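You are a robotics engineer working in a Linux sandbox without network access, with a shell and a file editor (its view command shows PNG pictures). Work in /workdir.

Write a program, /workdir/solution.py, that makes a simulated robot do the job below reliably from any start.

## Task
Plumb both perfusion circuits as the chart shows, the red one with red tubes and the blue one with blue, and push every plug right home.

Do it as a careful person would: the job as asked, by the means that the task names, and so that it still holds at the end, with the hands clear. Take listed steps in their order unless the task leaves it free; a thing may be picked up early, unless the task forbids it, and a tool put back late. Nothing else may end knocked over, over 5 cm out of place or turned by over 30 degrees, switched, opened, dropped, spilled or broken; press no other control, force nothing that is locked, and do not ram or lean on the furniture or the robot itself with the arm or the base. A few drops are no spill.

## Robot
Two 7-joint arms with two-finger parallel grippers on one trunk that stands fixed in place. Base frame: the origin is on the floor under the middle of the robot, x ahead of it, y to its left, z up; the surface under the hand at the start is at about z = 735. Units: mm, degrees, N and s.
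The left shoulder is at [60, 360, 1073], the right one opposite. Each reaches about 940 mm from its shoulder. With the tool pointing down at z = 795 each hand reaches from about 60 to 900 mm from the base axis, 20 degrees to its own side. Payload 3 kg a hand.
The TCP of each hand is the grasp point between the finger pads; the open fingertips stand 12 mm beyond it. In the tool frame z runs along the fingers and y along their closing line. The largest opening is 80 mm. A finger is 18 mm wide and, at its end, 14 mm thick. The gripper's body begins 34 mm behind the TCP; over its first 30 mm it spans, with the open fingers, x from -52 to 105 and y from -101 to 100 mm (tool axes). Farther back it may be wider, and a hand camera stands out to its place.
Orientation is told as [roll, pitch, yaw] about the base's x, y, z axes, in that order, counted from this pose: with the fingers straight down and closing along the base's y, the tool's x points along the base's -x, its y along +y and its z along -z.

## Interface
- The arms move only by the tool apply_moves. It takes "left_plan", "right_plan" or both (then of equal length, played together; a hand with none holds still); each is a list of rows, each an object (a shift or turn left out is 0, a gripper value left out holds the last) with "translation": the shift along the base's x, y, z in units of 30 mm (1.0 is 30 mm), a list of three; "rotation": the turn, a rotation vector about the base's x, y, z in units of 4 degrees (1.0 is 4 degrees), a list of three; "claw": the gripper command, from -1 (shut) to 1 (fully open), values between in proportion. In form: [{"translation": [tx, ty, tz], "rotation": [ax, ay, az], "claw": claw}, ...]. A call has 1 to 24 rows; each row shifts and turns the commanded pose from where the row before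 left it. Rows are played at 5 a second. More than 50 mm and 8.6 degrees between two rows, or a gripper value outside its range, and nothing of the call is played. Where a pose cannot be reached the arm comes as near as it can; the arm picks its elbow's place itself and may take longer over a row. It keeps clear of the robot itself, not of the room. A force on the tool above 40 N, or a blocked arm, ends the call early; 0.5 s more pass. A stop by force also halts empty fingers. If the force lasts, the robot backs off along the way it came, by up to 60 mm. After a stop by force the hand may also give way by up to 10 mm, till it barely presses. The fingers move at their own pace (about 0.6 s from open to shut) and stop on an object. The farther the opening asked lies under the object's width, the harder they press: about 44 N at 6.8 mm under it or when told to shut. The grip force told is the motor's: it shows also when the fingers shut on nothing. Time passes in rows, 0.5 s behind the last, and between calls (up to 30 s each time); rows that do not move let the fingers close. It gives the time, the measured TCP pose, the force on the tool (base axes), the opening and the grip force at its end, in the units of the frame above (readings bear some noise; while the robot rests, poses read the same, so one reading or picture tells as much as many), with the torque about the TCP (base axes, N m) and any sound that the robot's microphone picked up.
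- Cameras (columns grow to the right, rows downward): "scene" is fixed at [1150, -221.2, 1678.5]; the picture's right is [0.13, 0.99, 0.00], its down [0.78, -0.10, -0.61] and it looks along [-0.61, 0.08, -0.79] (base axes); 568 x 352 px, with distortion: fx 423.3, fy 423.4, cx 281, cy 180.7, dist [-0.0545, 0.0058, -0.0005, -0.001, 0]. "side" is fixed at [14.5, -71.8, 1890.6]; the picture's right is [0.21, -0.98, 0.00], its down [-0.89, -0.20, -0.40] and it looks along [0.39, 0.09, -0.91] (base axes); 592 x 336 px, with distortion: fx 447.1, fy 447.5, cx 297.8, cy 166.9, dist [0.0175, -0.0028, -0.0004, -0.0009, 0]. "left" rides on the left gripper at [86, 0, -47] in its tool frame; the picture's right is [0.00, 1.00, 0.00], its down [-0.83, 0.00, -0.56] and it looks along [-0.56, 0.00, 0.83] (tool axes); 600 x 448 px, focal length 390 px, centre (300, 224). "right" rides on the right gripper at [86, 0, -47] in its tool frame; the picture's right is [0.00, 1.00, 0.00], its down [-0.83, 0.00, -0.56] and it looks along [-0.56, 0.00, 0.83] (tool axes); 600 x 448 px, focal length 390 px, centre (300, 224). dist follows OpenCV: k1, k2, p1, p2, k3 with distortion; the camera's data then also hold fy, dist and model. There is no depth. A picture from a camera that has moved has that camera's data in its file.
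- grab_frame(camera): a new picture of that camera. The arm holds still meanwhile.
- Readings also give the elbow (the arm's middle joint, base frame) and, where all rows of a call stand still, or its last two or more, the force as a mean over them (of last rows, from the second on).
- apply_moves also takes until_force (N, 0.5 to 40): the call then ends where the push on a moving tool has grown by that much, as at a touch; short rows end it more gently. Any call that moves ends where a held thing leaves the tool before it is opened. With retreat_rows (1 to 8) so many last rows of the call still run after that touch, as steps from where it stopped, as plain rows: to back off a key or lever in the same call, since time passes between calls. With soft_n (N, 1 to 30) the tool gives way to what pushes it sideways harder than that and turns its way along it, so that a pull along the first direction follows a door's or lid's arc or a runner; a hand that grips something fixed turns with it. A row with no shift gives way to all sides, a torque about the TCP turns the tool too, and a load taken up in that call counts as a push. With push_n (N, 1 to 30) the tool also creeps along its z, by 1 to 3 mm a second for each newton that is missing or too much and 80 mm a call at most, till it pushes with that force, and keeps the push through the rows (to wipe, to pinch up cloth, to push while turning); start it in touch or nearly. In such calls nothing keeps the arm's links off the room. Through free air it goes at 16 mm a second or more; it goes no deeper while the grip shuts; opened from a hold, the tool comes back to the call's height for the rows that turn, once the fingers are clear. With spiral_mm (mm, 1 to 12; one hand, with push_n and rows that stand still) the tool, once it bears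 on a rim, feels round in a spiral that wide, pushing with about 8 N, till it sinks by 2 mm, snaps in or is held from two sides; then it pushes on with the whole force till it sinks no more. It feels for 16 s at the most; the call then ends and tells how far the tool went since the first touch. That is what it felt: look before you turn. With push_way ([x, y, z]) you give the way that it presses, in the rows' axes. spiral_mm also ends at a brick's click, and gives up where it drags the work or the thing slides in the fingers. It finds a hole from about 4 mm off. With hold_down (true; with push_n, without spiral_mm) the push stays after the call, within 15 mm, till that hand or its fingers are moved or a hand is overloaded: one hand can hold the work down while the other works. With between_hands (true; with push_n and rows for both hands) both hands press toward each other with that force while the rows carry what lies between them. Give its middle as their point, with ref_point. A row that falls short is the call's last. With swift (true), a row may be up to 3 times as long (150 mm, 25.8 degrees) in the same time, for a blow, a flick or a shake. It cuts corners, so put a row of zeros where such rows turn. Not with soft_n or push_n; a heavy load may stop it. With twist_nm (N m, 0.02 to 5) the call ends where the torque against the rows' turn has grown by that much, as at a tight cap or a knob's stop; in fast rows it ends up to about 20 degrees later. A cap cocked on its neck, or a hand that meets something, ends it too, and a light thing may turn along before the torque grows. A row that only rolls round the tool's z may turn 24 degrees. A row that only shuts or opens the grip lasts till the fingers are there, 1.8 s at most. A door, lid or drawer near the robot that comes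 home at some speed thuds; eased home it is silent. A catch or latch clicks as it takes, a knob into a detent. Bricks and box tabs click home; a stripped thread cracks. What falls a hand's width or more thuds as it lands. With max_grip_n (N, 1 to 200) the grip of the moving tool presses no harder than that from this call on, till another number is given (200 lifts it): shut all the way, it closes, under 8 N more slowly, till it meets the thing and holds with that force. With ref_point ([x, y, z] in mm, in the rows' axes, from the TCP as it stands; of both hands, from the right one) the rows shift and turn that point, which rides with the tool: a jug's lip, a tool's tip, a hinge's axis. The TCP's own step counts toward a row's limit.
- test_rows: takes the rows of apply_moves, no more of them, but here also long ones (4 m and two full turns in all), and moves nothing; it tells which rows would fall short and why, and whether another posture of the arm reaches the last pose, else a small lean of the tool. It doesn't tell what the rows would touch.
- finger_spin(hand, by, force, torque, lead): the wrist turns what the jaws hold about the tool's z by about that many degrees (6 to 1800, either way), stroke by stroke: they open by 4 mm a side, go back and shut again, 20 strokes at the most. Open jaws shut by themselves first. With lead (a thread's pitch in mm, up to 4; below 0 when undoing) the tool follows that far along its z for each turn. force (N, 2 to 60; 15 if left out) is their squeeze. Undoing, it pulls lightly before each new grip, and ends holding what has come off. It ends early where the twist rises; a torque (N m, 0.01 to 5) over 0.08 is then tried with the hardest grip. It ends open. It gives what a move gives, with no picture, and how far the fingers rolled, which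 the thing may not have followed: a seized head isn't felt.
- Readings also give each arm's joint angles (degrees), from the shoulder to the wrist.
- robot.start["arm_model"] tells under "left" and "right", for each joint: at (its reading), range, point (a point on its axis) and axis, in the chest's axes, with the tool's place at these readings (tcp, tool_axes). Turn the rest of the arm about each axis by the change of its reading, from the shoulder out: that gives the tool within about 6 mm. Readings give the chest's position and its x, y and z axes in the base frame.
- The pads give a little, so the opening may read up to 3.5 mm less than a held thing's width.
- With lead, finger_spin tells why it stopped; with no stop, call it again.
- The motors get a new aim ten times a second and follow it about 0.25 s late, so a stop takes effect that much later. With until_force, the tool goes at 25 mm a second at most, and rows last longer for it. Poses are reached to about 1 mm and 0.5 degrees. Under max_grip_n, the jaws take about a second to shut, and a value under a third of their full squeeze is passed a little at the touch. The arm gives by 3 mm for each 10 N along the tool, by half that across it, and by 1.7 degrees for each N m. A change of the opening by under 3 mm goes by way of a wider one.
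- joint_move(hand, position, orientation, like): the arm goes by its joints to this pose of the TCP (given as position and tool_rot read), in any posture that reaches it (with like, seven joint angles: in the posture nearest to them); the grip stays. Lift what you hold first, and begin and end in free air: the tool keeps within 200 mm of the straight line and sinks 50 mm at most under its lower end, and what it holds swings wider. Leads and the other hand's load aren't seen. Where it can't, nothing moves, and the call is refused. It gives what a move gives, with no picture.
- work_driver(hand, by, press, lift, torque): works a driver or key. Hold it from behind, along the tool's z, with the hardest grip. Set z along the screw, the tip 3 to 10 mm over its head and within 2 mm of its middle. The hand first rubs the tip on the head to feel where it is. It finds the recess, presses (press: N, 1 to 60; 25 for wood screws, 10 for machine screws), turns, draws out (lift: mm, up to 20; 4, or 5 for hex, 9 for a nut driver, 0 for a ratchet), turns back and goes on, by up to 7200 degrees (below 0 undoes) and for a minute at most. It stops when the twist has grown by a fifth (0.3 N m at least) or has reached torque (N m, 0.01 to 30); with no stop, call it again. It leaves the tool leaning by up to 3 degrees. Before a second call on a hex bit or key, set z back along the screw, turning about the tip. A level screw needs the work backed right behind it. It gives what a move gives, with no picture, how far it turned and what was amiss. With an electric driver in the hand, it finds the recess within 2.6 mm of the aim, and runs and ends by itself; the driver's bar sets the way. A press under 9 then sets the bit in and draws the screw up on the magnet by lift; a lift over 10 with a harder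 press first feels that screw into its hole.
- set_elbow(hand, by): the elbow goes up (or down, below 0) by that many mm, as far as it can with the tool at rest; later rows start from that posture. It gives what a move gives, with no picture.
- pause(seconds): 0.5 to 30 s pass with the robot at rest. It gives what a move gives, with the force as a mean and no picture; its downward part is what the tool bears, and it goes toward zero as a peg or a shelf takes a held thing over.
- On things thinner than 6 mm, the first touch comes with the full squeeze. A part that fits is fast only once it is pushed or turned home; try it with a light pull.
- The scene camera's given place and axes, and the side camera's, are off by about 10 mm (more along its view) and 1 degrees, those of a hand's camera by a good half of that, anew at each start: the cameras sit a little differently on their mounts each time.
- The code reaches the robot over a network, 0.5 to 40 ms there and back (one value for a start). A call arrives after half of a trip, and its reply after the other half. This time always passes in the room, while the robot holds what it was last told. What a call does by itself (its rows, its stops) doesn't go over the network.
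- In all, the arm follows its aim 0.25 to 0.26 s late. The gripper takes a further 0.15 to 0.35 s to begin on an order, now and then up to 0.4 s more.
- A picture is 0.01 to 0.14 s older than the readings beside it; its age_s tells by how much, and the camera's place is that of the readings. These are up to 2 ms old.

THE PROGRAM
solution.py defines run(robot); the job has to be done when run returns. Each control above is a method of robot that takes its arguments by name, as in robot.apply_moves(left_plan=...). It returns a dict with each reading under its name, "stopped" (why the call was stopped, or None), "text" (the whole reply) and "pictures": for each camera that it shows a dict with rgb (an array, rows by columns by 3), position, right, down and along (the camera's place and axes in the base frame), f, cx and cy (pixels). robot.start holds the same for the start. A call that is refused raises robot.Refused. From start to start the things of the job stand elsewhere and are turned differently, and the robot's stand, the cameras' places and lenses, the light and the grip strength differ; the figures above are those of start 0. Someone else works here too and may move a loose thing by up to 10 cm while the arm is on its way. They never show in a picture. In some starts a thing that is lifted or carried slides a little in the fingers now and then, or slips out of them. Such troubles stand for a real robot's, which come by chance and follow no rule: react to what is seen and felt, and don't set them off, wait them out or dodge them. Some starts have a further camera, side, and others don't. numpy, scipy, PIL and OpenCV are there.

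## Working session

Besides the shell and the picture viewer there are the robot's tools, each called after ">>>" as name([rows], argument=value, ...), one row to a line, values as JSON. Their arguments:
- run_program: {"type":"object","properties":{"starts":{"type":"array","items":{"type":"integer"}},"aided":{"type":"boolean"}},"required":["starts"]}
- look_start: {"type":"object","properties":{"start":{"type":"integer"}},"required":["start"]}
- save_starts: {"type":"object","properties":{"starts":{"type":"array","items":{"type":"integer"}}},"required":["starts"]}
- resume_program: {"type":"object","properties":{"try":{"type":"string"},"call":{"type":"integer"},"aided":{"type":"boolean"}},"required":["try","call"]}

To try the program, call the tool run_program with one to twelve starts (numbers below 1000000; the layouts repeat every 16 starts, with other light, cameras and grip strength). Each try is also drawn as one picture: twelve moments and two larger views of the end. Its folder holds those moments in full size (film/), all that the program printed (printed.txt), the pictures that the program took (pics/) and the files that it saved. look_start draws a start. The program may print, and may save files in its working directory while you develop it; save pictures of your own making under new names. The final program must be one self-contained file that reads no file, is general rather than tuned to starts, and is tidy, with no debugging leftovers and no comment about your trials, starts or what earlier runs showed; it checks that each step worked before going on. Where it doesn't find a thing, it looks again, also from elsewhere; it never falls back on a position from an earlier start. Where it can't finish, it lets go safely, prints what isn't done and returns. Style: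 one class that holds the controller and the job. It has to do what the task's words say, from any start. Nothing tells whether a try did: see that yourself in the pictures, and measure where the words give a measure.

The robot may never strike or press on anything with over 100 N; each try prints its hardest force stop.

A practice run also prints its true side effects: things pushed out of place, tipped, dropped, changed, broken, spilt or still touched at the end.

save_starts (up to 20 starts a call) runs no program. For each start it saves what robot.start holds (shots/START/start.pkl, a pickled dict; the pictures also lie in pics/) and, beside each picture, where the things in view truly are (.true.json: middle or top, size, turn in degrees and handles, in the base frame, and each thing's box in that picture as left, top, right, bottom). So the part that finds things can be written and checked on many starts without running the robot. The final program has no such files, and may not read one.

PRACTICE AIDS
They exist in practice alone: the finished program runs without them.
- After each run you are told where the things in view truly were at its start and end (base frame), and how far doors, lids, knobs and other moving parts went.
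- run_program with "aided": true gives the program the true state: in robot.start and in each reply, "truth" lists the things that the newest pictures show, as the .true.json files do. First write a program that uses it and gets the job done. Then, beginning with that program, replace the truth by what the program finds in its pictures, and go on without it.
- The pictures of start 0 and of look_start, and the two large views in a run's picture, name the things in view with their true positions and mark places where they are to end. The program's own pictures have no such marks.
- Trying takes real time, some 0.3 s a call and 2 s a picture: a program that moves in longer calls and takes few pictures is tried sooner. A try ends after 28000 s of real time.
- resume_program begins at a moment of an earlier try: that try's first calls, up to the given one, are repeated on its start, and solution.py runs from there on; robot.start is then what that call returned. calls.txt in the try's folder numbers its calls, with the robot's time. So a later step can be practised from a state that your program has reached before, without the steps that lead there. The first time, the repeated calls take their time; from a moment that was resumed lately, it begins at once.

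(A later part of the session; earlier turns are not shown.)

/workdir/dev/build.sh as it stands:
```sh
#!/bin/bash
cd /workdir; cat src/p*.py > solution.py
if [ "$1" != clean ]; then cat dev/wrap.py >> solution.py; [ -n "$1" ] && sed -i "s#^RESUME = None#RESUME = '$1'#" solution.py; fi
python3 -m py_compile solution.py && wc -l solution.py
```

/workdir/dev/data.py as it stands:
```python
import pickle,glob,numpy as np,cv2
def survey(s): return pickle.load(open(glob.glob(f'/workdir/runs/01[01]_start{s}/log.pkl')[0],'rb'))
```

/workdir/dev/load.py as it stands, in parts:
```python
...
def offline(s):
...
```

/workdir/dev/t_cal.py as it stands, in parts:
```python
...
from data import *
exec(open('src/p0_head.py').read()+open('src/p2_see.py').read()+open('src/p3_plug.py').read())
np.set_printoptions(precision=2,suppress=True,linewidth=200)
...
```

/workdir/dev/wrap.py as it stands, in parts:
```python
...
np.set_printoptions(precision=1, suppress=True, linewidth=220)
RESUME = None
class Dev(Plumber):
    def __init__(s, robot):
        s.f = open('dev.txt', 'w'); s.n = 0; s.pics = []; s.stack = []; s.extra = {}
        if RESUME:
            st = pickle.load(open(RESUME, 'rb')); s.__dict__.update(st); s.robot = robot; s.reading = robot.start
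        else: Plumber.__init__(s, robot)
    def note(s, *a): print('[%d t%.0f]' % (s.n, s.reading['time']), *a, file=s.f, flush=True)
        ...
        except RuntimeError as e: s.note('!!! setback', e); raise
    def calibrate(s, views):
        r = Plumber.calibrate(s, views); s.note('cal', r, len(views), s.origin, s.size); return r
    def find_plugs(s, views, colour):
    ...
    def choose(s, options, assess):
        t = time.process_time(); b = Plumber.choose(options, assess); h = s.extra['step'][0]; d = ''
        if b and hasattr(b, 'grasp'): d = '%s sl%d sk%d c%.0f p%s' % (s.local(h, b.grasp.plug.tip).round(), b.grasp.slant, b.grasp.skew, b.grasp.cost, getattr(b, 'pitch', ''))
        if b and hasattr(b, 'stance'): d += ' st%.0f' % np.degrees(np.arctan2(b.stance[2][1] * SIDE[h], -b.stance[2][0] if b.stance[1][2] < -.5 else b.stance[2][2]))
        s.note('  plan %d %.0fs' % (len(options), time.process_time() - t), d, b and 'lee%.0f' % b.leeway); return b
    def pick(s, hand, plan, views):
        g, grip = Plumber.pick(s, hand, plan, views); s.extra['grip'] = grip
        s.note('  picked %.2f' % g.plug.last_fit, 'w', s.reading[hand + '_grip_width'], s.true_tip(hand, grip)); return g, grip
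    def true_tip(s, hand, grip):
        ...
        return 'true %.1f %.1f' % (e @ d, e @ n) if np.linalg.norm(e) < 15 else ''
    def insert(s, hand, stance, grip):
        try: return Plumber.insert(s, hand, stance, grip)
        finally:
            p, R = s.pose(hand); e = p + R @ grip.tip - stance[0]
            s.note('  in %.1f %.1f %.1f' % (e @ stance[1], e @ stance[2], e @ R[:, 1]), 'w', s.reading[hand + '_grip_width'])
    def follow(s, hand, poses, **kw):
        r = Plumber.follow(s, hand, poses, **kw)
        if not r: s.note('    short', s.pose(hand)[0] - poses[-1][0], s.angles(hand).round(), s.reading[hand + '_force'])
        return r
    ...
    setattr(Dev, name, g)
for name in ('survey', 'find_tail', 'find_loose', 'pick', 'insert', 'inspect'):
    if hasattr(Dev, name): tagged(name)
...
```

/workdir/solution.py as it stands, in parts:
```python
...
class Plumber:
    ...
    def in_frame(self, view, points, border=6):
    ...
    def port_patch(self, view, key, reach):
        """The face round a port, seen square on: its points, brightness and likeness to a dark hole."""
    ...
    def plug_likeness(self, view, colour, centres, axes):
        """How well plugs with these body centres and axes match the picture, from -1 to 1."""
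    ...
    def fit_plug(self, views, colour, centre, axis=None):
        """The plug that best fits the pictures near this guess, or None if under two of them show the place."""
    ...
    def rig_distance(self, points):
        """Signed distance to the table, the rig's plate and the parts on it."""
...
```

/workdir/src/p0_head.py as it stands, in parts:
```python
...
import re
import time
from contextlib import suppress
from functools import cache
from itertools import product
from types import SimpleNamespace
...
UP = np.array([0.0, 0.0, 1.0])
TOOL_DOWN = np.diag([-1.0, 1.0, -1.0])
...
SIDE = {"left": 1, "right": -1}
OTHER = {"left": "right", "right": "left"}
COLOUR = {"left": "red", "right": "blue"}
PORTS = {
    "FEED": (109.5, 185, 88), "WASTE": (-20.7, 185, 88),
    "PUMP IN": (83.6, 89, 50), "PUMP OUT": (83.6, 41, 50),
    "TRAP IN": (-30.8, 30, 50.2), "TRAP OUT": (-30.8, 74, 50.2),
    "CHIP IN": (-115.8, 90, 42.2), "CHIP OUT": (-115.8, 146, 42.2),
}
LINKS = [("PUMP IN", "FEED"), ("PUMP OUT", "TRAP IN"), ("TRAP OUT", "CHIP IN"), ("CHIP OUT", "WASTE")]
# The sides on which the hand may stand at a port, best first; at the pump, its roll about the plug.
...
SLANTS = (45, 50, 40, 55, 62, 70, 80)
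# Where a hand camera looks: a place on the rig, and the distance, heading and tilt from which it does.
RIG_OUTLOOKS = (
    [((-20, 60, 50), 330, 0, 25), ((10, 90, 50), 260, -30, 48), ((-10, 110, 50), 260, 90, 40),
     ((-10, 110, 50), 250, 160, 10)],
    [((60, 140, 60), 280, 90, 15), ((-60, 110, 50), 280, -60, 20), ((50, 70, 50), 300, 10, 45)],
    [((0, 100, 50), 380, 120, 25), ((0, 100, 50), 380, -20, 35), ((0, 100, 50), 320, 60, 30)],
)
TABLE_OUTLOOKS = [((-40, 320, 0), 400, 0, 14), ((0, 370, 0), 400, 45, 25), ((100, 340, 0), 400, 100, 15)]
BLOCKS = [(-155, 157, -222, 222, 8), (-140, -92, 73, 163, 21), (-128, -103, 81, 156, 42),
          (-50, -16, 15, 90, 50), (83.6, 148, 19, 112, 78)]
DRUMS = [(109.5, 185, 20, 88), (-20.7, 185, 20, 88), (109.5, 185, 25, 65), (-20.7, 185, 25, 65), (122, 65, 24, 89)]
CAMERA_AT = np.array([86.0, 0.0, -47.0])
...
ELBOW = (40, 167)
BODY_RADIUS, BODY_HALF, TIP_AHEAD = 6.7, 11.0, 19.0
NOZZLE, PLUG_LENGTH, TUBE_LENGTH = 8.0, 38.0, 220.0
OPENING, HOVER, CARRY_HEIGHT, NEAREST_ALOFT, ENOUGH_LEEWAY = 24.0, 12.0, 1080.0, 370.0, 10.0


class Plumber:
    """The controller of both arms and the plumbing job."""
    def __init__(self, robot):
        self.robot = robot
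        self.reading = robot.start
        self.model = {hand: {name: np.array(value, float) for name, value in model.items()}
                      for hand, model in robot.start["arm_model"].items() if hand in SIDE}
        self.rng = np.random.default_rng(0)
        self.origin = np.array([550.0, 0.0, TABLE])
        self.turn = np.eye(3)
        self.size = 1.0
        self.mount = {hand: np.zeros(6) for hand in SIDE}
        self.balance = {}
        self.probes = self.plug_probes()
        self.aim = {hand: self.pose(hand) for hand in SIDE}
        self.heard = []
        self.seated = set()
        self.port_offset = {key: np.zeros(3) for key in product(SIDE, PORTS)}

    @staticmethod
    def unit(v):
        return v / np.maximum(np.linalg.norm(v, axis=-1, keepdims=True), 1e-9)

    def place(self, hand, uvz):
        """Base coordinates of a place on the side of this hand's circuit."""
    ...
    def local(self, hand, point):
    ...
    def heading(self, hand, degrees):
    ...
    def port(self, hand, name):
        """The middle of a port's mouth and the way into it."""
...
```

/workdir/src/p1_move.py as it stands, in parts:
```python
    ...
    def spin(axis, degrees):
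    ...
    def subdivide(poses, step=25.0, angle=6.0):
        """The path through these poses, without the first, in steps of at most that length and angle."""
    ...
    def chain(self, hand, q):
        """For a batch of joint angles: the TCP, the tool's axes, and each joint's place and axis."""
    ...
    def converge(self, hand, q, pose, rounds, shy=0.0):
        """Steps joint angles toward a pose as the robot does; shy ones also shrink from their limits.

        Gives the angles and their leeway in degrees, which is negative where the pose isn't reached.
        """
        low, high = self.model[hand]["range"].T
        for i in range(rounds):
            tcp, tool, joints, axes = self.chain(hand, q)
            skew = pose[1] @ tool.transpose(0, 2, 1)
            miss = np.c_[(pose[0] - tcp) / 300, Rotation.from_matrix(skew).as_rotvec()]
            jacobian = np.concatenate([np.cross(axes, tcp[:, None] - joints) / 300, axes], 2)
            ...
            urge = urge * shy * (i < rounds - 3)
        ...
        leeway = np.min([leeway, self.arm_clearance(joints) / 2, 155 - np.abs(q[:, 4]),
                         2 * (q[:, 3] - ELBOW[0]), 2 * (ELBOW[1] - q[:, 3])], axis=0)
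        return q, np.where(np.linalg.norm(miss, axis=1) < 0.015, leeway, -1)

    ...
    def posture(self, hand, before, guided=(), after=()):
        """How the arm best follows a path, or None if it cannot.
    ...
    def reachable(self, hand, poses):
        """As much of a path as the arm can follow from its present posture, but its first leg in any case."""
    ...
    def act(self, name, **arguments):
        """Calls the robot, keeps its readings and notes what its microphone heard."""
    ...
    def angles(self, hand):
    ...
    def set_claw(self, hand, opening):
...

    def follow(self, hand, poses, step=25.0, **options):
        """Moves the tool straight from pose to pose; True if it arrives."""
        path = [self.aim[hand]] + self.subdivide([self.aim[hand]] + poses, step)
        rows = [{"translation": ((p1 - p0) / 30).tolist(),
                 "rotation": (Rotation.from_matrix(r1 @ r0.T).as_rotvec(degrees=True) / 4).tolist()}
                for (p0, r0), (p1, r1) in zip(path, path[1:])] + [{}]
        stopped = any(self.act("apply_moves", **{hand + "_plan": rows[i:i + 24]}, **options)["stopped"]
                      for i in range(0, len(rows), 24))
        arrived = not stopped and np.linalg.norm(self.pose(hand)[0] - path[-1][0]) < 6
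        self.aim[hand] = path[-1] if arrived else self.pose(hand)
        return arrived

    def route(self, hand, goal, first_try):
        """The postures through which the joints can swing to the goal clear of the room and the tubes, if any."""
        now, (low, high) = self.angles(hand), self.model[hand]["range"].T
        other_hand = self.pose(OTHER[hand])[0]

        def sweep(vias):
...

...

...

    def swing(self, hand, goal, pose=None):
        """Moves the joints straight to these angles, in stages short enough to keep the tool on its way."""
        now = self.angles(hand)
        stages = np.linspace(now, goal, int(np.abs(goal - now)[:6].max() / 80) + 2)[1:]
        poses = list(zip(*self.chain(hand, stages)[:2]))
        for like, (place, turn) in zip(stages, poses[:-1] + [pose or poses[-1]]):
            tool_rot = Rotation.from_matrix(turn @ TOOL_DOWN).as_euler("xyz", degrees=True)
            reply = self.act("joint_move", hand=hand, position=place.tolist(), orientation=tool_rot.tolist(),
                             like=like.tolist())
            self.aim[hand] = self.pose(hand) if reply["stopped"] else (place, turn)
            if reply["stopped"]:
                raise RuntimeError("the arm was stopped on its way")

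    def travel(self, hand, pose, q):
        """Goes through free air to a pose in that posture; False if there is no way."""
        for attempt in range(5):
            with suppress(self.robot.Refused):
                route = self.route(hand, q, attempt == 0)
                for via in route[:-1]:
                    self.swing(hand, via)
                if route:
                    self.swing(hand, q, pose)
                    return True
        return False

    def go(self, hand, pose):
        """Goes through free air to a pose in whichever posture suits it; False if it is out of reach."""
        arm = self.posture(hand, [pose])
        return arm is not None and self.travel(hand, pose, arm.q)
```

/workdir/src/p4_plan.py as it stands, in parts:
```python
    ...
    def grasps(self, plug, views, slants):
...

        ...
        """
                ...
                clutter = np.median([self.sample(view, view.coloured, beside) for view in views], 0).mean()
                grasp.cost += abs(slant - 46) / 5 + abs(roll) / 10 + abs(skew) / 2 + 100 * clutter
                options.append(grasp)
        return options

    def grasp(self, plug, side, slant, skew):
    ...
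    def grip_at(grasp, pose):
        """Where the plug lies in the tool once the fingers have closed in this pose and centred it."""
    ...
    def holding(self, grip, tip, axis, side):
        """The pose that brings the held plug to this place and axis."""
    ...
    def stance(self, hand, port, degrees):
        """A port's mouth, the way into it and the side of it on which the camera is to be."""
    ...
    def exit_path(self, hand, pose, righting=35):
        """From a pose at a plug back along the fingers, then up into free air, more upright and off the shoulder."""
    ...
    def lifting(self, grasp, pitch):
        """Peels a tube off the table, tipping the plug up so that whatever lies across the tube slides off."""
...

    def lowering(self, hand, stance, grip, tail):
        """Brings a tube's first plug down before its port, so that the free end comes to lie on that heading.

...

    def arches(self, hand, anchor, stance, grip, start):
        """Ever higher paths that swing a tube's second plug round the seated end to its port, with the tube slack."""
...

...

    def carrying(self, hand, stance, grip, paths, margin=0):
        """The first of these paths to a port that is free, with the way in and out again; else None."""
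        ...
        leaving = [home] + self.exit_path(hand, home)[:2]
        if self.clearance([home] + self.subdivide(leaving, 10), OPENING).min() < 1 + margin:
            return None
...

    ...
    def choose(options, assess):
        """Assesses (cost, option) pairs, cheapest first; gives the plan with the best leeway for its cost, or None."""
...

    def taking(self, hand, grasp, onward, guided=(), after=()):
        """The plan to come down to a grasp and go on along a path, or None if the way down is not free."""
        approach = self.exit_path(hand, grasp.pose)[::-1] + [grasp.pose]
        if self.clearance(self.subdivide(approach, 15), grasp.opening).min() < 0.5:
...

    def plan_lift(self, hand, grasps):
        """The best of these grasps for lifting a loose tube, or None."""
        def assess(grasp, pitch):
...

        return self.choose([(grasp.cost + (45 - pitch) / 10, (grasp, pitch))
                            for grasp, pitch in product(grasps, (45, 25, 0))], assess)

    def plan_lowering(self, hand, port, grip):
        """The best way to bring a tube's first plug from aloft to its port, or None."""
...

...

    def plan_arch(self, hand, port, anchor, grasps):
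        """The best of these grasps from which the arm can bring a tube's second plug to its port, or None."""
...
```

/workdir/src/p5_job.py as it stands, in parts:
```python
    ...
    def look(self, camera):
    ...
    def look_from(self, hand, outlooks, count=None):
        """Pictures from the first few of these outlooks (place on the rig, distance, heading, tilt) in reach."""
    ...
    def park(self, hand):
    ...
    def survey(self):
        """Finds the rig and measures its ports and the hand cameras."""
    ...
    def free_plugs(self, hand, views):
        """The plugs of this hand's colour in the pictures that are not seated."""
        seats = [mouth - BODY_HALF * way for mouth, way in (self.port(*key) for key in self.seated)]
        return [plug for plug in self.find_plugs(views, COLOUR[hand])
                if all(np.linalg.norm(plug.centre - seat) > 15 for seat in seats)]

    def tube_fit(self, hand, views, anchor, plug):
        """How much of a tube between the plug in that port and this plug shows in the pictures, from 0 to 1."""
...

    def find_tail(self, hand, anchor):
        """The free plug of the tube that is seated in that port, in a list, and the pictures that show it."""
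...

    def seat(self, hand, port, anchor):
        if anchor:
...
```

```bash
cd /workdir; cp -r src /tmp/src_old; python3 - <<'E'
f='src/p0_head.py'; s=open(f).read()
a=s.index('LINKS = ['); b=s.index('# Where a hand camera looks')
s=s[:a]+'''LINKS = [("PUMP IN", "FEED"), ("PUMP OUT", "TRAP IN"), ("CHIP IN", "TRAP OUT"), ("CHIP OUT", "WASTE")]
# Ways to bring a tube's first plug in, best first: the stance, the heading along which the free end
# is laid down, the plug's tilt aloft, and how far the hand faces along that heading aloft (0 to 1).
# A stance is the heading from a port to the hand; at the pump it is the hand's roll about the plug.
LAYS = {
    "PUMP IN": [(15, 0, -35, 1), (8, 0, -35, 1), (15, 0, 0, 1)],
    "PUMP OUT": [(0, 4, -35, 1), (10, 4, -35, 1), (0, 4, 0, 1)],
    "CHIP IN": [(-60, 95, 45, 1), (-45, 95, 45, 1), (-60, 95, 0, 1), (-70, 90, 0, 0.5), (-45, 90, 45, 0.5)],
    "CHIP OUT": [(-33, 95, 45, 1), (-22, 95, 45, 1), (-40, 95, 45, 1), (-10, 95, 45, 1), (-38, 100, 0, 1),
                 (-38, 118, 0, 0), (-42, 124, 0, 0)],
}
STANCES = {"FEED": (100, 80, 120, 60), "WASTE": (85, 70, 100, 120), "TRAP IN": (0, -12, -25, -40),
           "TRAP OUT": (0, -12, 15, 30, 45), **{port: [lay[0] for lay in lays] for port, lays in LAYS.items()}}
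# Stops on the way down: distance from the goal, height above it, and the shares left of the tilt and the yaw.
UPRIGHT_DESCENT = ((100, 230, 1, 1), (100, 92, 1, 1), (65, 65, 0.6, 0.8), (32, 47, 0.3, 0.4), (0, 30, 0, 0))
LEVEL_DESCENT = ((135, 250, 1, 1), (135, 115, 1, 1), (70, 55, 0.4, 1), (28, 20, 0, 0.5), (22, 8, 0, 0))
TABLE_DESCENT = ((170, 280, 1, 1), (170, 170, 1, 1), (90, 90, 0.5, 1), (35, 25, 0, 1))
# Angles between a held plug and the fingers: those that suit the ports, and those that only serve to shift a tube.
SLANTS, STEEP_SLANTS = (45, 50, 40, 55, 62, 70), (80, 90, 100, 110)
'''+s[b:]
s=s.replace('''TABLE_OUTLOOKS = [((-40, 320, 0), 400, 0, 14), ((0, 370, 0), 400, 45, 25), ((100, 340, 0), 400, 100, 15)]
''','''TABLE_OUTLOOKS = [((-40, 320, 0), 400, 0, 14), ((0, 370, 0), 400, 45, 25), ((100, 340, 0), 400, 100, 15)]
SEARCH_AREAS = [(-110, 330), (130, 330), (0, 480), (-60, 130), (60, 130), (-100, 0)]
BEARINGS = [(90, 28), (-60, 22), (170, 15), (20, 25), (130, 30), (60, 10), (-20, 30), (-110, 25)]
''')
s=s.replace("NEAREST_ALOFT, ENOUGH_LEEWAY = 24.0, 12.0, 1080.0, 370.0, 10.0","NEAREST_ALOFT, ENOUGH_LEEWAY = 24.0, 12.0, 1080.0, 370.0, 10.0\nATTEMPTS = 10")
s=s.replace("import time\nfrom contextlib","import time\nfrom collections import Counter\nfrom contextlib")
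s=s.replace('''        self.seated = set()
''','''        self.seated = set()
        self.proud = {}
        self.loose = []
        self.trail = []
        self.shunned = []
        self.grasps_tried = []
        self.lays_tried = Counter()
''')
open(f,'w').write(s)

f='src/p1_move.py'; s=open(f).read()
s=s.replace('''                         2 * (q[:, 3] - ELBOW[0]), 2 * (ELBOW[1] - q[:, 3])], axis=0)
''','''                         2 * (q[:, 3] - ELBOW[0]), 2 * (ELBOW[1] - q[:, 3]),
                         *(np.abs(q - refused).max(1) - 15 for refused in self.shunned)], axis=0)
''')
a=s.index('    def follow(');b=s.index('    def route(')
s=s[:a]+'''    def follow(self, hand, poses, step=25.0, **options):
        """Moves the tool straight from pose to pose; gives how far short of the last one it ends."""
        path = [self.aim[hand]] + self.subdivide([self.aim[hand]] + poses, step)
        rows = [{"translation": ((p1 - p0) / 30).tolist(),
                 "rotation": (Rotation.from_matrix(r1 @ r0.T).as_rotvec(degrees=True) / 4).tolist()}
                for (p0, r0), (p1, r1) in zip(path, path[1:])] + [{}]
        stopped = any(self.act("apply_moves", **{hand + "_plan": rows[i:i + 24]}, **options)["stopped"]
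                      for i in range(0, len(rows), 24))
        shortfall = np.linalg.norm(self.pose(hand)[0] - path[-1][0])
        self.aim[hand] = self.pose(hand) if stopped or shortfall > 6 else path[-1]
        return shortfall

    def move(self, hand, poses, slack=6.0):
        if self.follow(hand, poses, 18) > slack:
            raise RuntimeError("the hand did not get where it was sent")

'''+s[b:]
a=s.index('    def swing(')
s=s[:a]+'''    def swing(self, hand, goal, pose=None):
        """Moves the joints straight to these angles, in stages that keep the tool on its way; False if refused."""
        now = self.angles(hand)
        stages = np.linspace(now, goal, int(np.abs(goal - now)[:6].max() / 80) + 2)[1:]
        poses = list(zip(*self.chain(hand, stages)[:2]))
        for like, (place, turn) in zip(stages, poses[:-1] + [pose or poses[-1]]):
            tool_rot = Rotation.from_matrix(turn @ TOOL_DOWN).as_euler("xyz", degrees=True)
            origin = self.angles(hand), self.aim[hand]
            try:
                reply = self.act("joint_move", hand=hand, position=place.tolist(), orientation=tool_rot.tolist(),
                                 like=like.tolist())
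            except self.robot.Refused:
                return False
            self.trail.append(origin)
            self.aim[hand] = self.pose(hand) if reply["stopped"] else (place, turn)
            if reply["stopped"]:
                raise RuntimeError("the arm was stopped on its way")
        return True

    def travel(self, hand, pose, q):
        """Goes through free air to a pose in that posture; if there is no way, shuns the posture and gives False."""
        for attempt in range(4):
            route = self.route(hand, q, attempt == 0)
            if route and all(self.swing(hand, via) for via in route[:-1]) and self.swing(hand, q, pose):
                return True
        self.shunned.append(q)
        return False

    def go(self, hand, pose):
        """Goes through free air to a pose in whichever posture suits it; False if it is out of reach."""
        arms = takewhile(bool, (self.posture(hand, [pose]) for _ in range(3)))
        return any(self.travel(hand, pose, arm.q) for arm in arms)

    def holds(self, hand):
        return 2 < self.reading[hand + "_grip_width"] < 17

    def carry(self, hand, waypoints, slack=6.0):
        """Takes the held plug through poses, each with the joint angles to have there or with None."""
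        for q, pose in waypoints:
            if q is None or not self.swing(hand, q, pose):
                self.trail.append((None, self.aim[hand]))
                self.move(hand, [pose], slack)
            if not self.holds(hand):
                raise RuntimeError("the plug slipped out of the fingers")

'''
open(f,'w').write(s)
f='src/p0_head.py'; s=open(f).read()
s=s.replace("from itertools import product","from itertools import product, takewhile"); open(f,'w').write(s)

f='src/p4_plan.py'; s=open(f).read()
s=s.replace('''                grasp.cost += abs(slant - 46) / 5 + abs(roll) / 10 + abs(skew) / 2 + 100 * clutter
''','''                grasp.cost += abs(slant - 46) / 5 + abs(roll) / 10 + abs(skew) / 2 + 100 * clutter
                grasp.cost += sum(3 + 3 * (np.abs(turn - grasp.pose[1]).max() < 0.12) for place, turn in self.grasps_tried
                                  if np.linalg.norm(place - grasp.pose[0]) < 25)
''')
a=s.index('    def lowering(');b=s.index('    def arches(')
s=s[:a]+'''    def lowering(self, hand, stance, grip, lay, stops=None):
        """Brings a tube's first plug down before its goal, so that the free end comes to lie on the lay's heading.

        The tube trails behind the hand, which turns to its stance only once the table holds the free end.
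        """
        (mouth, way, side), (_, tail, tilt, facing_tail) = stance, lay
        facing, usual_stops = (side, UPRIGHT_DESCENT) if way[2] < -0.5 else (way, LEVEL_DESCENT)
        out = self.heading(hand, tail)
        yaw = facing_tail * np.angle(complex(*-out[:2]) / complex(*facing[:2]), deg=True)
        poses = []
        for away, height, tilt_share, yaw_share in stops or usual_stops:
            lean = self.spin(UP, yaw_share * yaw) @ self.spin(np.cross(facing, UP), tilt_share * tilt)
            poses.append(self.holding(grip, mouth + away * out + height * UP, lean @ way, lean @ side))
        return poses + [self.holding(grip, mouth - HOVER * way, way, side)]

'''+s[b:]
s=s.replace("def carrying(self, hand, stance, grip, paths, margin=0):","def carrying(self, hand, stance, grip, paths):").replace(" + margin","")
s=s.replace("""        return self.choose([(grasp.cost + (45 - pitch) / 10, (grasp, pitch))
                            for grasp, pitch in product(grasps, (45, 25, 0))], assess)
""","""        return self.choose([(grasp.cost + (45 - pitch) / 10 + self.local(hand, grasp.tip)[1] / 50, (grasp, pitch))
                            for grasp, pitch in product(grasps, (45, 25, 0))], assess)
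""").replace('''"""The best of these grasps for lifting a loose tube, or None."""''','''"""The best of these grasps for lifting a loose tube, or None; tubes near the rig go first."""''')
a=s.index('    def plan_lowering(');b=s.index('    def plan_arch(')
s=s[:a]+'''    def port_lays(self, hand, port):
        """The ways to lower a plug to this port, with their costs; those tried before cost more."""
        return [(i + 2.5 * self.lays_tried[hand, lay], (self.stance(hand, port, lay[0]), lay))
                for i, lay in enumerate(LAYS[port])]

    def table_lays(self, hand):
        """The ways to lay a tube down on a free lane of the table, with their costs."""
        lanes = np.array([self.local(hand, plug.centre)[1] for plug in self.loose])
        return [(abs(v - 420) / 40 + 4 * np.sum(np.abs(lanes - v) < 40) + 2.5 * self.lays_tried[hand, (v, tail, tilt, 1)],
                 ((self.place(hand, (u, v, 12)), -self.heading(hand, tail), UP), (v, tail, tilt, 1), TABLE_DESCENT))
                for v, (u, tail), tilt in product((380, 420, 460, 500), ((140, 0), (-140, 180)), (-30, 0))]

    def plan_lowering(self, hand, grip, lays):
        """The best of these ways to bring a tube's first plug down from aloft, or None."""
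        def assess(stance, lay, stops=None):
            route = self.carrying(hand, stance, grip, [self.lowering(hand, stance, grip, lay, stops)])
            arm = route and self.posture(hand, route.path[:1], route.path[1:], route.leaving)
            return arm and SimpleNamespace(**vars(arm), **vars(route), lay=lay)

        return self.choose(lays, assess)

    def plan_fetch(self, hand, grasps, lays):
        """The best of these grasps for lifting a loose tube and bringing it down in one of these ways, or None."""
        plan = self.plan_lift(hand, grasps)
        while plan and not self.plan_lowering(hand, self.grip_at(plan.grasp, plan.grasp.pose), lays):
            grasps = [grasp for grasp in grasps if grasp.slant != plan.grasp.slant]
            plan = self.plan_lift(hand, grasps)
        return plan

'''+s[b:]
s=s.rstrip()+'''

    def plan_regrasp(self, hand, port, proud, lays):
        """The best way to take the plug that stands in this port and, given lays, to draw its tube up; or None."""
        def assess(stance, lay=None):
            mouth, way, side = stance
            grasp = self.grasp(SimpleNamespace(centre=mouth - (BODY_HALF + proud) * way, axis=way), side, SLANTS[0], 0)
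            if grasp is None:
                return None
            grip = self.grip_at(grasp, grasp.pose)
            path = self.lowering(hand, stance, grip, lay)[::-1] if lay else [self.holding(grip, mouth, way, side)]
            plan = self.taking(hand, grasp, path[:1], path[1:])
            return plan and SimpleNamespace(**vars(plan), stance=stance, path=path)

        return self.choose(lays or [(i, (self.stance(hand, port, degrees),)) for i, degrees in enumerate(STANCES[port])],
                           assess)
'''
open(f,'w').write(s)

f='src/p5_job.py'; s=open(f).read()
a=s.index('    def find_tail(')
s=s[:a]+'''    def look_at(self, hand, u, v, distance, bearings):
        return self.look_from(hand, [((u, v, 25), distance, *bearing) for bearing in bearings], 3)

    def find_tail(self, hand, anchor):
        """Yields, from ever more pictures, the free plug of the tube that is seated in that port, and the pictures."""
        u, v, _ = PORTS[anchor]
        reach, tail = 220 if anchor.startswith("PUMP") else 160, np.radians(LAYS[anchor][0][1]) if anchor in LAYS else 0
        views = []
        for share, distance, bearings in ((anchor in LAYS, 290, BEARINGS), (0.5 * (anchor in LAYS), 360, BEARINGS[3:])):
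            views += self.look_at(hand, u - share * reach * np.cos(tail), v + share * reach * np.sin(tail),
                                  distance, bearings)
            plugs = [plug for plug in self.free_plugs(hand, views)
                     if all(np.linalg.norm(plug.tip - other.tip) > 5 for other in self.loose)]
            fits = [self.tube_fit(hand, views, anchor, plug) for plug in plugs]
            if plugs and max(fits) > 0.85:
                yield plugs[np.argmax(fits)], views

    def find_loose(self, hand):
        """Yields, for one area after another, the plugs of tubes that lie loose there and the pictures of them."""
        anchors = [port for link in LINKS for port, other in (link, link[::-1])
                   if (hand, port) in self.seated and (hand, other) not in self.seated]
        self.loose = []
        for area in [None] + SEARCH_AREAS:
            views = self.look_at(hand, *area, 320, BEARINGS) if area else self.look_from(hand, TABLE_OUTLOOKS)
            plugs = [plug for plug in self.free_plugs(hand, views) if self.rig_distance(plug.centre) < 30
                     and all(self.tube_fit(hand, views, anchor, plug) < 0.85 for anchor in anchors)]
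            self.loose += plugs
            yield plugs, views

    def inspect(self, hand):
        """Looks at every port of this hand's circuit and notes whether it is open or its plug is home or proud."""
        views = self.look_from(hand, RIG_OUTLOOKS[0] + RIG_OUTLOOKS[1])
        gaps = np.arange(-3, 8.1, 0.5)
        for key in product([hand], PORTS):
            mouth, way = self.port(*key)
            centres = mouth - (BODY_HALF + gaps[:, None]) * way
            fits = [self.plug_likeness(view, COLOUR[hand], centres, np.tile(way, (len(gaps), 1)))
                    for view in views if self.in_frame(view, centres[0], 18)]
            holes = [patch[2].max() for patch in (self.port_patch(view, key, 2) for view in views) if patch]
            if holes and np.median(holes) > 0.35:
                self.seated.discard(key)
            elif len(fits) > 1 and np.mean(fits, 0).max() > 0.2:
                gap = gaps[np.argmax(np.mean(fits, 0))]
                self.seated.add(key)
                if gap > 2.7:
                    self.proud[key] = gap

    # ------------------------------------------------------------------ handling plugs

    def lag(self, hand):
        return self.aim[hand][0] - self.pose(hand)[0]

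    def pick(self, hand, plan, views=None):
        """Takes the plug, after a close look if it is known from pictures; gives the grasp as made and the grip."""
        grasp = plan.grasp
        self.grasps_tried.append(grasp.pose)
        self.set_claw(hand, grasp.opening)
        if not self.travel(hand, plan.approach[0], plan.q):
            raise RuntimeError("there is no free way for the arm")
        self.move(hand, plan.approach[1:-1])
        if views:
            plug = self.fit_plug(views + [self.look(hand)], COLOUR[hand], grasp.plug.centre, grasp.plug.axis)
            if plug is None or plug.last_fit < 0.45 or np.linalg.norm(plug.tip - grasp.plug.tip) > 7:
                raise RuntimeError("the plug is not where it was seen")
            grasp = self.grasp(plug, grasp.side, grasp.slant, grasp.skew) or grasp
        place, turn = grasp.pose[0] + self.lag(hand), grasp.pose[1]
        self.move(hand, [(place - 22 * turn[:, 2], turn)])
        if self.follow(hand, [(place, turn)], step=6, until_force=8) > 4.5:
            raise RuntimeError("something is in the fingers' way")
        self.trail = []
        if not 10 < self.set_claw(hand, 0) < 13.5:
            raise RuntimeError("the fingers did not close on one plug")
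        grasp.pose = self.pose(hand)
        return grasp, self.grip_at(grasp, grasp.pose)

    def fetch(self, hand, plan, views):
        """Lifts a loose tube by a plug; gives the grip."""
        grasp, grip = self.pick(hand, plan, views)
        self.carry(hand, [(None, pose) for pose in self.lifting(grasp, plan.pitch)], slack=40)
        return grip

    def lower(self, hand, grip, lays):
        """Brings the tube that hangs from the hand down in one of these ways; gives the stance that it comes to."""
        for _ in range(3):
            route = self.plan_lowering(hand, grip, lays)
            if route and self.travel(hand, route.path[0], route.q):
                self.lays_tried[hand, route.lay] += 1
                self.carry(hand, route.waypoints)
                return route.stance
        raise RuntimeError("there is no free way to bring the tube down")

    def insert(self, hand, port, stance, grip):
        """Feels the held plug into its port and pushes it till it snaps home."""
        mouth, way, side = stance
        for offset in (0, 4, -4):
            place, turn = self.holding(grip, mouth - 2.5 * way + offset * side, way, side)
            self.follow(hand, [(place + self.lag(hand), turn)], step=6, until_force=8)
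            snaps = self.heard.count("snap")
            self.act("apply_moves", **{hand + "_plan": [{}] * 3}, push_n=14, push_way=way.tolist(), spiral_mm=4)
            place, turn = self.aim[hand] = self.pose(hand)
            if self.heard.count("snap") > snaps:
                self.seated.add((hand, port))
                self.trail, self.grasps_tried, self.shunned = [], [], []
                return
            self.move(hand, [(place - HOVER * way, turn)])
            if not self.holds(hand):
                break
        raise RuntimeError("the plug did not go in")

    def put_back(self, hand):
        """Takes a plug that is still held back along the way that it came."""
        for q, pose in self.trail[::-1]:
            if self.holds(hand) and (q is None or not self.swing(hand, q, pose)):
                self.follow(hand, [pose], 18, until_force=10)

    def let_go(self, hand):
        """Opens the fingers and withdraws by the way that the arm can best follow."""
        self.set_claw(hand, OPENING)
        paths = [self.exit_path(hand, self.pose(hand), righting) for righting in (35, 0)]
        self.follow(hand, max((self.reachable(hand, path) for path in paths),
                              key=lambda steps: min(steps[-1][0][2] - paths[0][-1][0][2], -1)))

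    # ------------------------------------------------------------------ the job

    def seat_first(self, hand, port):
        """Seats a loose tube's plug in this port, or shifts a tube that lies badly; False if none can be taken."""
        for plugs, views in self.find_loose(hand):
            grasps = [grasp for plug in plugs for grasp in self.grasps(plug, views, SLANTS)]
            if plan := self.plan_fetch(hand, grasps, self.port_lays(hand, port)):
                grip = self.fetch(hand, plan, views)
                self.insert(hand, port, self.lower(hand, grip, self.port_lays(hand, port)), grip)
                return True
            grasps += [grasp for plug in plugs for grasp in self.grasps(plug, views, STEEP_SLANTS)]
            if plan := self.plan_fetch(hand, grasps, self.table_lays(hand)):
                self.lower(hand, self.fetch(hand, plan, views), self.table_lays(hand))
                return True
        return False

    def seat_second(self, hand, port, anchor):
        """Seats in this port the free end of the tube that is in the anchor port; False if it cannot be taken."""
        for plug, views in self.find_tail(hand, anchor):
            if plan := self.plan_arch(hand, port, anchor, self.grasps(plug, views, SLANTS)):
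                _, grip = self.pick(hand, plan, views)
                self.carry(hand, [(None, plan.path[0]), *plan.waypoints])
                self.insert(hand, port, plan.stance, grip)
                return True
        return False

    def regrasp(self, hand, port, proud=0, lays=None):
        """Takes the plug that stands in this port; gives the plan and the grip."""
        self.seated.discard((hand, port))
        try:
            self.park(OTHER[hand])
            plan = self.plan_regrasp(hand, port, proud, lays)
            if plan is None:
                raise RuntimeError("the plug in the port is out of reach")
            return plan, self.pick(hand, plan)[1]
        except RuntimeError:
            self.seated.add((hand, port))
            raise

    def unplug(self, hand, port):
        """Draws a tube's first plug out again and lays the tube on the table, to begin anew."""
        plan, grip = self.regrasp(hand, port, lays=self.port_lays(hand, port))
        self.carry(hand, [(None, plan.path[0]), *plan.waypoints])
        self.lower(hand, grip, self.table_lays(hand))

    def push_home(self, hand, port):
        plan, grip = self.regrasp(hand, port, self.proud[hand, port])
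        del self.proud[hand, port]
        self.insert(hand, port, plan.stance, grip)

    def attempt(self, hand, port, other, number):
        """Does the next thing that this port needs, and lets go; False if there is nothing left to try."""
        try:
            if (hand, port) in self.proud:
                self.push_home(hand, port)
            elif (hand, other) not in self.seated:
                return port in LAYS and (self.seat_first(hand, port) or number == 1)
            elif (number % 4 == 0 or not self.seat_second(hand, port, other)) and other in LAYS:
                self.unplug(hand, other)
        except RuntimeError as setback:
            print(f"{COLOUR[hand]} {port}: {setback}")
            with suppress(RuntimeError):
                self.put_back(hand)
        finally:
            self.let_go(hand)
        return True

    def open_steps(self):
        """The ports still to do, in their order, each with its hand and the port at the other end of its tube."""
        steps = []
        for link in LINKS:
            ends = (link, link[::-1])
            if link[0] == "PUMP OUT":
                steps += [(hand, *end) for end in ends for hand in SIDE]
            else:
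                steps += [(hand, *end) for hand in SIDE for end in ends]
        return [step for step in steps if step[:2] not in self.seated or step[:2] in self.proud]

    def work(self):
        """Attempts the first open step till none is left; inspects the rig at the end and when a plug pops out."""
        attempts = Counter()
        while steps := [step for step in self.open_steps() if attempts[step] < ATTEMPTS]:
            attempts[steps[0]] += 1
            if not self.attempt(*steps[0], attempts[steps[0]]):
                attempts[steps[0]] = ATTEMPTS
            if "pop" in self.heard or not self.open_steps():
                self.heard.clear()
                for hand in SIDE:
                    with suppress(RuntimeError):
                        self.inspect(hand)

    def plumb(self):
        try:
            self.survey()
            self.work()
        except RuntimeError as reason:
            print(f"Stopped: {reason}")
        for hand in SIDE:
            with suppress(RuntimeError):
                self.park(hand)
        undone = [f"{COLOUR[hand]} {port}" for hand, port, _ in self.open_steps()]
        print("Not done: " + ", ".join(undone) if undone else "Both circuits are plumbed and every plug is home.")


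def run(robot):
    Plumber(robot).plumb()
'''
s=s.replace('''        return [plug for plug in self.find_plugs(views, COLOUR[hand])
                if all(''','''        return [plug for plug in self.find_plugs(views, COLOUR[hand])
                if plug.fit > 0.48 and all(''')
open(f,'w').write(s)

f='dev/wrap.py'; s=open(f).read()
a=s.index('    def seat(');b=s.index('    def calibrate')
s=s[:a]+'''    def attempt(s, hand, port, other, number):
        pickle.dump({k: v for k, v in s.__dict__.items() if k not in ('robot', 'f', 'reading', 'pics')}, open('state%04d.pkl' % s.n, 'wb'))
        s.note('=== seat', hand[0], port, '#%d' % number, 'cpu %.0f' % time.process_time()); s.extra = dict(step=(hand, port, other))
        return Plumber.attempt(s, hand, port, other, number)
    def put_back(s, hand):
        s.note('!!! setback', sys.exc_info()[1], 'w', s.reading[hand + '_grip_width']); s.look('scene'); s.look(hand); return Plumber.put_back(s, hand)
    def unplug(s, hand, port): s.note('!!! unplug'); return Plumber.unplug(s, hand, port)
    def table_lays(s, hand): s.note('table'); return Plumber.table_lays(s, hand)
    def inspect(s, hand):
        Plumber.inspect(s, hand); s.note('inspected', hand, sum(k[0] == hand for k in s.seated), s.proud)
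'''+s[b:]
s=s.replace("""        if b and hasattr(b, 'stance'): d +=""","""        if b and hasattr(b, 'lay'): d += ' lay%s' % (b.lay,)
        elif b and hasattr(b, 'stance'): d +=""")
s=s.replace("""    def pick(s, hand, plan, views):
        g, grip = Plumber.pick(s, hand, plan, views); s.extra['grip'] = grip
        s.note('  picked %.2f' % g.plug.last_fit,""","""    def pick(s, hand, plan, views=None):
        g, grip = Plumber.pick(s, hand, plan, views); s.extra['grip'] = grip
        if HOLDPICS: s.look(hand)
        s.note('  picked %.2f' % getattr(g.plug, 'last_fit', 0),""")
s=s.replace("""    def insert(s, hand, stance, grip):
        try: return Plumber.insert(s, hand, stance, grip)""","""    def insert(s, hand, port, stance, grip):
        if HOLDPICS: s.look(hand)
        try: return Plumber.insert(s, hand, port, stance, grip)""")
s=s.replace("if not r: s.note('    short'","if r > 4: s.note('    short'").replace("RESUME = None","RESUME = None\nHOLDPICS = True")
s=s.replace("for name in ('survey', 'find_tail', 'find_loose', 'pick', 'insert', 'inspect'):","for name in ('survey', 'seat_first', 'seat_second', 'unplug', 'put_back', 'pick', 'insert', 'inspect'):")
s=s.replace("st = pickle.load(open(RESUME, 'rb')); s.__dict__.update(st);","Plumber.__init__(s, SimpleNamespace(start=pickle.load(open('/workdir/shots/0/start.pkl', 'rb')))); st = pickle.load(open(RESUME, 'rb')); s.__dict__.update(st);")
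open(f,'w').write(s)
f='src/p0_head.py'; s=open(f).read(); s=s.replace("from functools import cache\n",""); open(f,'w').write(s)
E
dev/build.sh; python3 -m pyflakes solution.py 2>&1 | head
```

```text
1238 solution.py
python3.13: No module named pyflakes
```

```bash
cd /workdir; python3 - <<'E'
f='src/p5_job.py'; s=open(f).read()
s=s.replace("(number % 4 == 0 or not","(len(self.grasps_tried) > 2 or not")
s=s.replace("for other in self.loose)]","for other in self.loose[hand])]").replace("self.loose = []","self.loose[hand] = []").replace("self.loose += plugs","self.loose[hand] += plugs")
open(f,'w').write(s)
f='src/p4_plan.py'; s=open(f).read()
s=s.replace("for plug in self.loose]","for plug in self.loose[hand]]").replace("(u, v, 12)","(u, v, 13)"); open(f,'w').write(s)
f='src/p0_head.py'; s=open(f).read()
s=s.replace("self.loose = []","self.loose = {hand: [] for hand in SIDE}"); open(f,'w').write(s)
E
cat > dev/t_lays.py <<'E'
exec(open('/workdir/dev/load.py').read())
for rig in((477,-164),(501,-144),(503,-58),(529,48),(627,-92)):
  for h in SIDE:
    P=offline(16); P.origin=np.array([*rig,735.]); line=''
    for link in LINKS:
        port=link[0]; line+=' | '
        for c,o in P.port_lays(h,port):
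            r=P.plan_lowering(h,grip(45),[(0,o)]); line+='%3d'%(r.leeway if r else -1)
        r=P.plan_regrasp(h,port,0,P.port_lays(h,port)); line+=' u%2d'%(r.leeway if r else -1)
        P.seated|={(k,p) for k in SIDE for p in link}
    r=P.plan_lowering(h,grip(45),P.table_lays(h)); r2=P.plan_lowering(h,grip(90),P.table_lays(h))
    print(rig,h[0],line,r and (r.lay,int(r.leeway)),r2 and (r2.lay,int(r2.leeway)),flush=True)
E
time python3 dev/t_lays.py
```

```text
(477, -164) l  |  27 -1 44 u28 |  24 25 44 u21 |  16 18 15 19 18 u16 |  18 22 18 22 18 18 19 u23 ((420, 180, -30, 1), 35) ((420, 0, -30, 1), 34)
(477, -164) r  |  15 -1  4 u13 |  10 16  6 u14 |   4 -1  8  7 -1 u 7 |  -1 -1 -1 -1 -1  6  5 u-1 ((420, 0, -30, 1), 12) ((420, 0, -30, 1), 26)
(501, -144) l  |  27 -1 43 u28 |  25 25 43 u20 |  17 20 16 18 18 u18 |  22 18 19 21 19 18 19 u18 ((420, 180, -30, 1), 39) ((420, 0, -30, 1), 34)
(501, -144) r  |  19 -1  7 u13 |  13 18 12 u 8 |  12  7 15  9  6 u10 |  -1 -1 -1 -1 -1  6  3 u-1 ((420, 0, -30, 1), 12) ((420, 0, -30, 1), 34)
(503, -58) l  |  17 -1 30 u18 |  18 30 30 u17 |  18 18 20 16 20 u18 |  18 18 17 16 22 17 17 u17 ((420, 180, -30, 1), 38) ((420, 0, -30, 1), 28)
(503, -58) r  |  19 -1 15 u20 |  14 27 15 u19 |  15 15 20 18 15 u15 |   4  7 10  6  6 -1  4 u 6 ((420, 180, -30, 1), 40) ((420, 0, -30, 1), 17)
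(529, 48) l  |  19 -1 19 u14 |  15 27 20 u17 |  18 20 18 18 17 u19 |  12 11 16 14 13 10 14 u12 ((420, 180, -30, 1), 44) ((420, 0, -30, 1), 19)
(529, 48) r  |  18 -1 31 u18 |  17 28 32 u17 |  19 20 21 17 19 u18 |  18 17 18 18 22 18 18 u17 ((420, 180, -30, 1), 42) ((420, 0, -30, 1), 27)
(627, -92) l  |  31 -1 40 u32 |  28 30 34 u27 |  18 22 20 17 20 u19 |  32 23 23 20 18 24 29 u26 ((420, 0, -30, 1), 11) ((420, 0, -30, 1), 31)
(627, -92) r  |  25 -1 30 u13 |  17 25 22 u18 |  30 28 20 20 27 u32 |  18 19 18 13 18 18 18 u18 ((420, 0, 0, 1), 17) ((420, 0, -30, 1), 18)
real	0m55.894s
user	0m54.826s
sys	0m0.301s
```

```bash
cd /workdir; python3 - <<'E'
f='src/p4_plan.py'; s=open(f).read()
s=s.replace("def taking(self, hand, grasp, onward, guided=(), after=()):","def taking(self, hand, grasp, onward, guided=(), after=(), righting=35):")
s=s.replace("approach = self.exit_path(hand, grasp.pose)[::-1]","approach = self.exit_path(hand, grasp.pose, righting)[::-1]")
s=s.replace("plan = self.taking(hand, grasp, path[:1], path[1:])\n","plan = self.taking(hand, grasp, path[:1], path[1:]) or self.taking(hand, grasp, path[:1], path[1:], (), 0)\n")
open(f,'w').write(s)
f='src/p0_head.py'; s=open(f).read()
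s=s.replace("(8, 0, -35, 1)","(22, 0, -35, 1)"); open(f,'w').write(s)
E
dev/build.sh
```

```text
1238 solution.py
```

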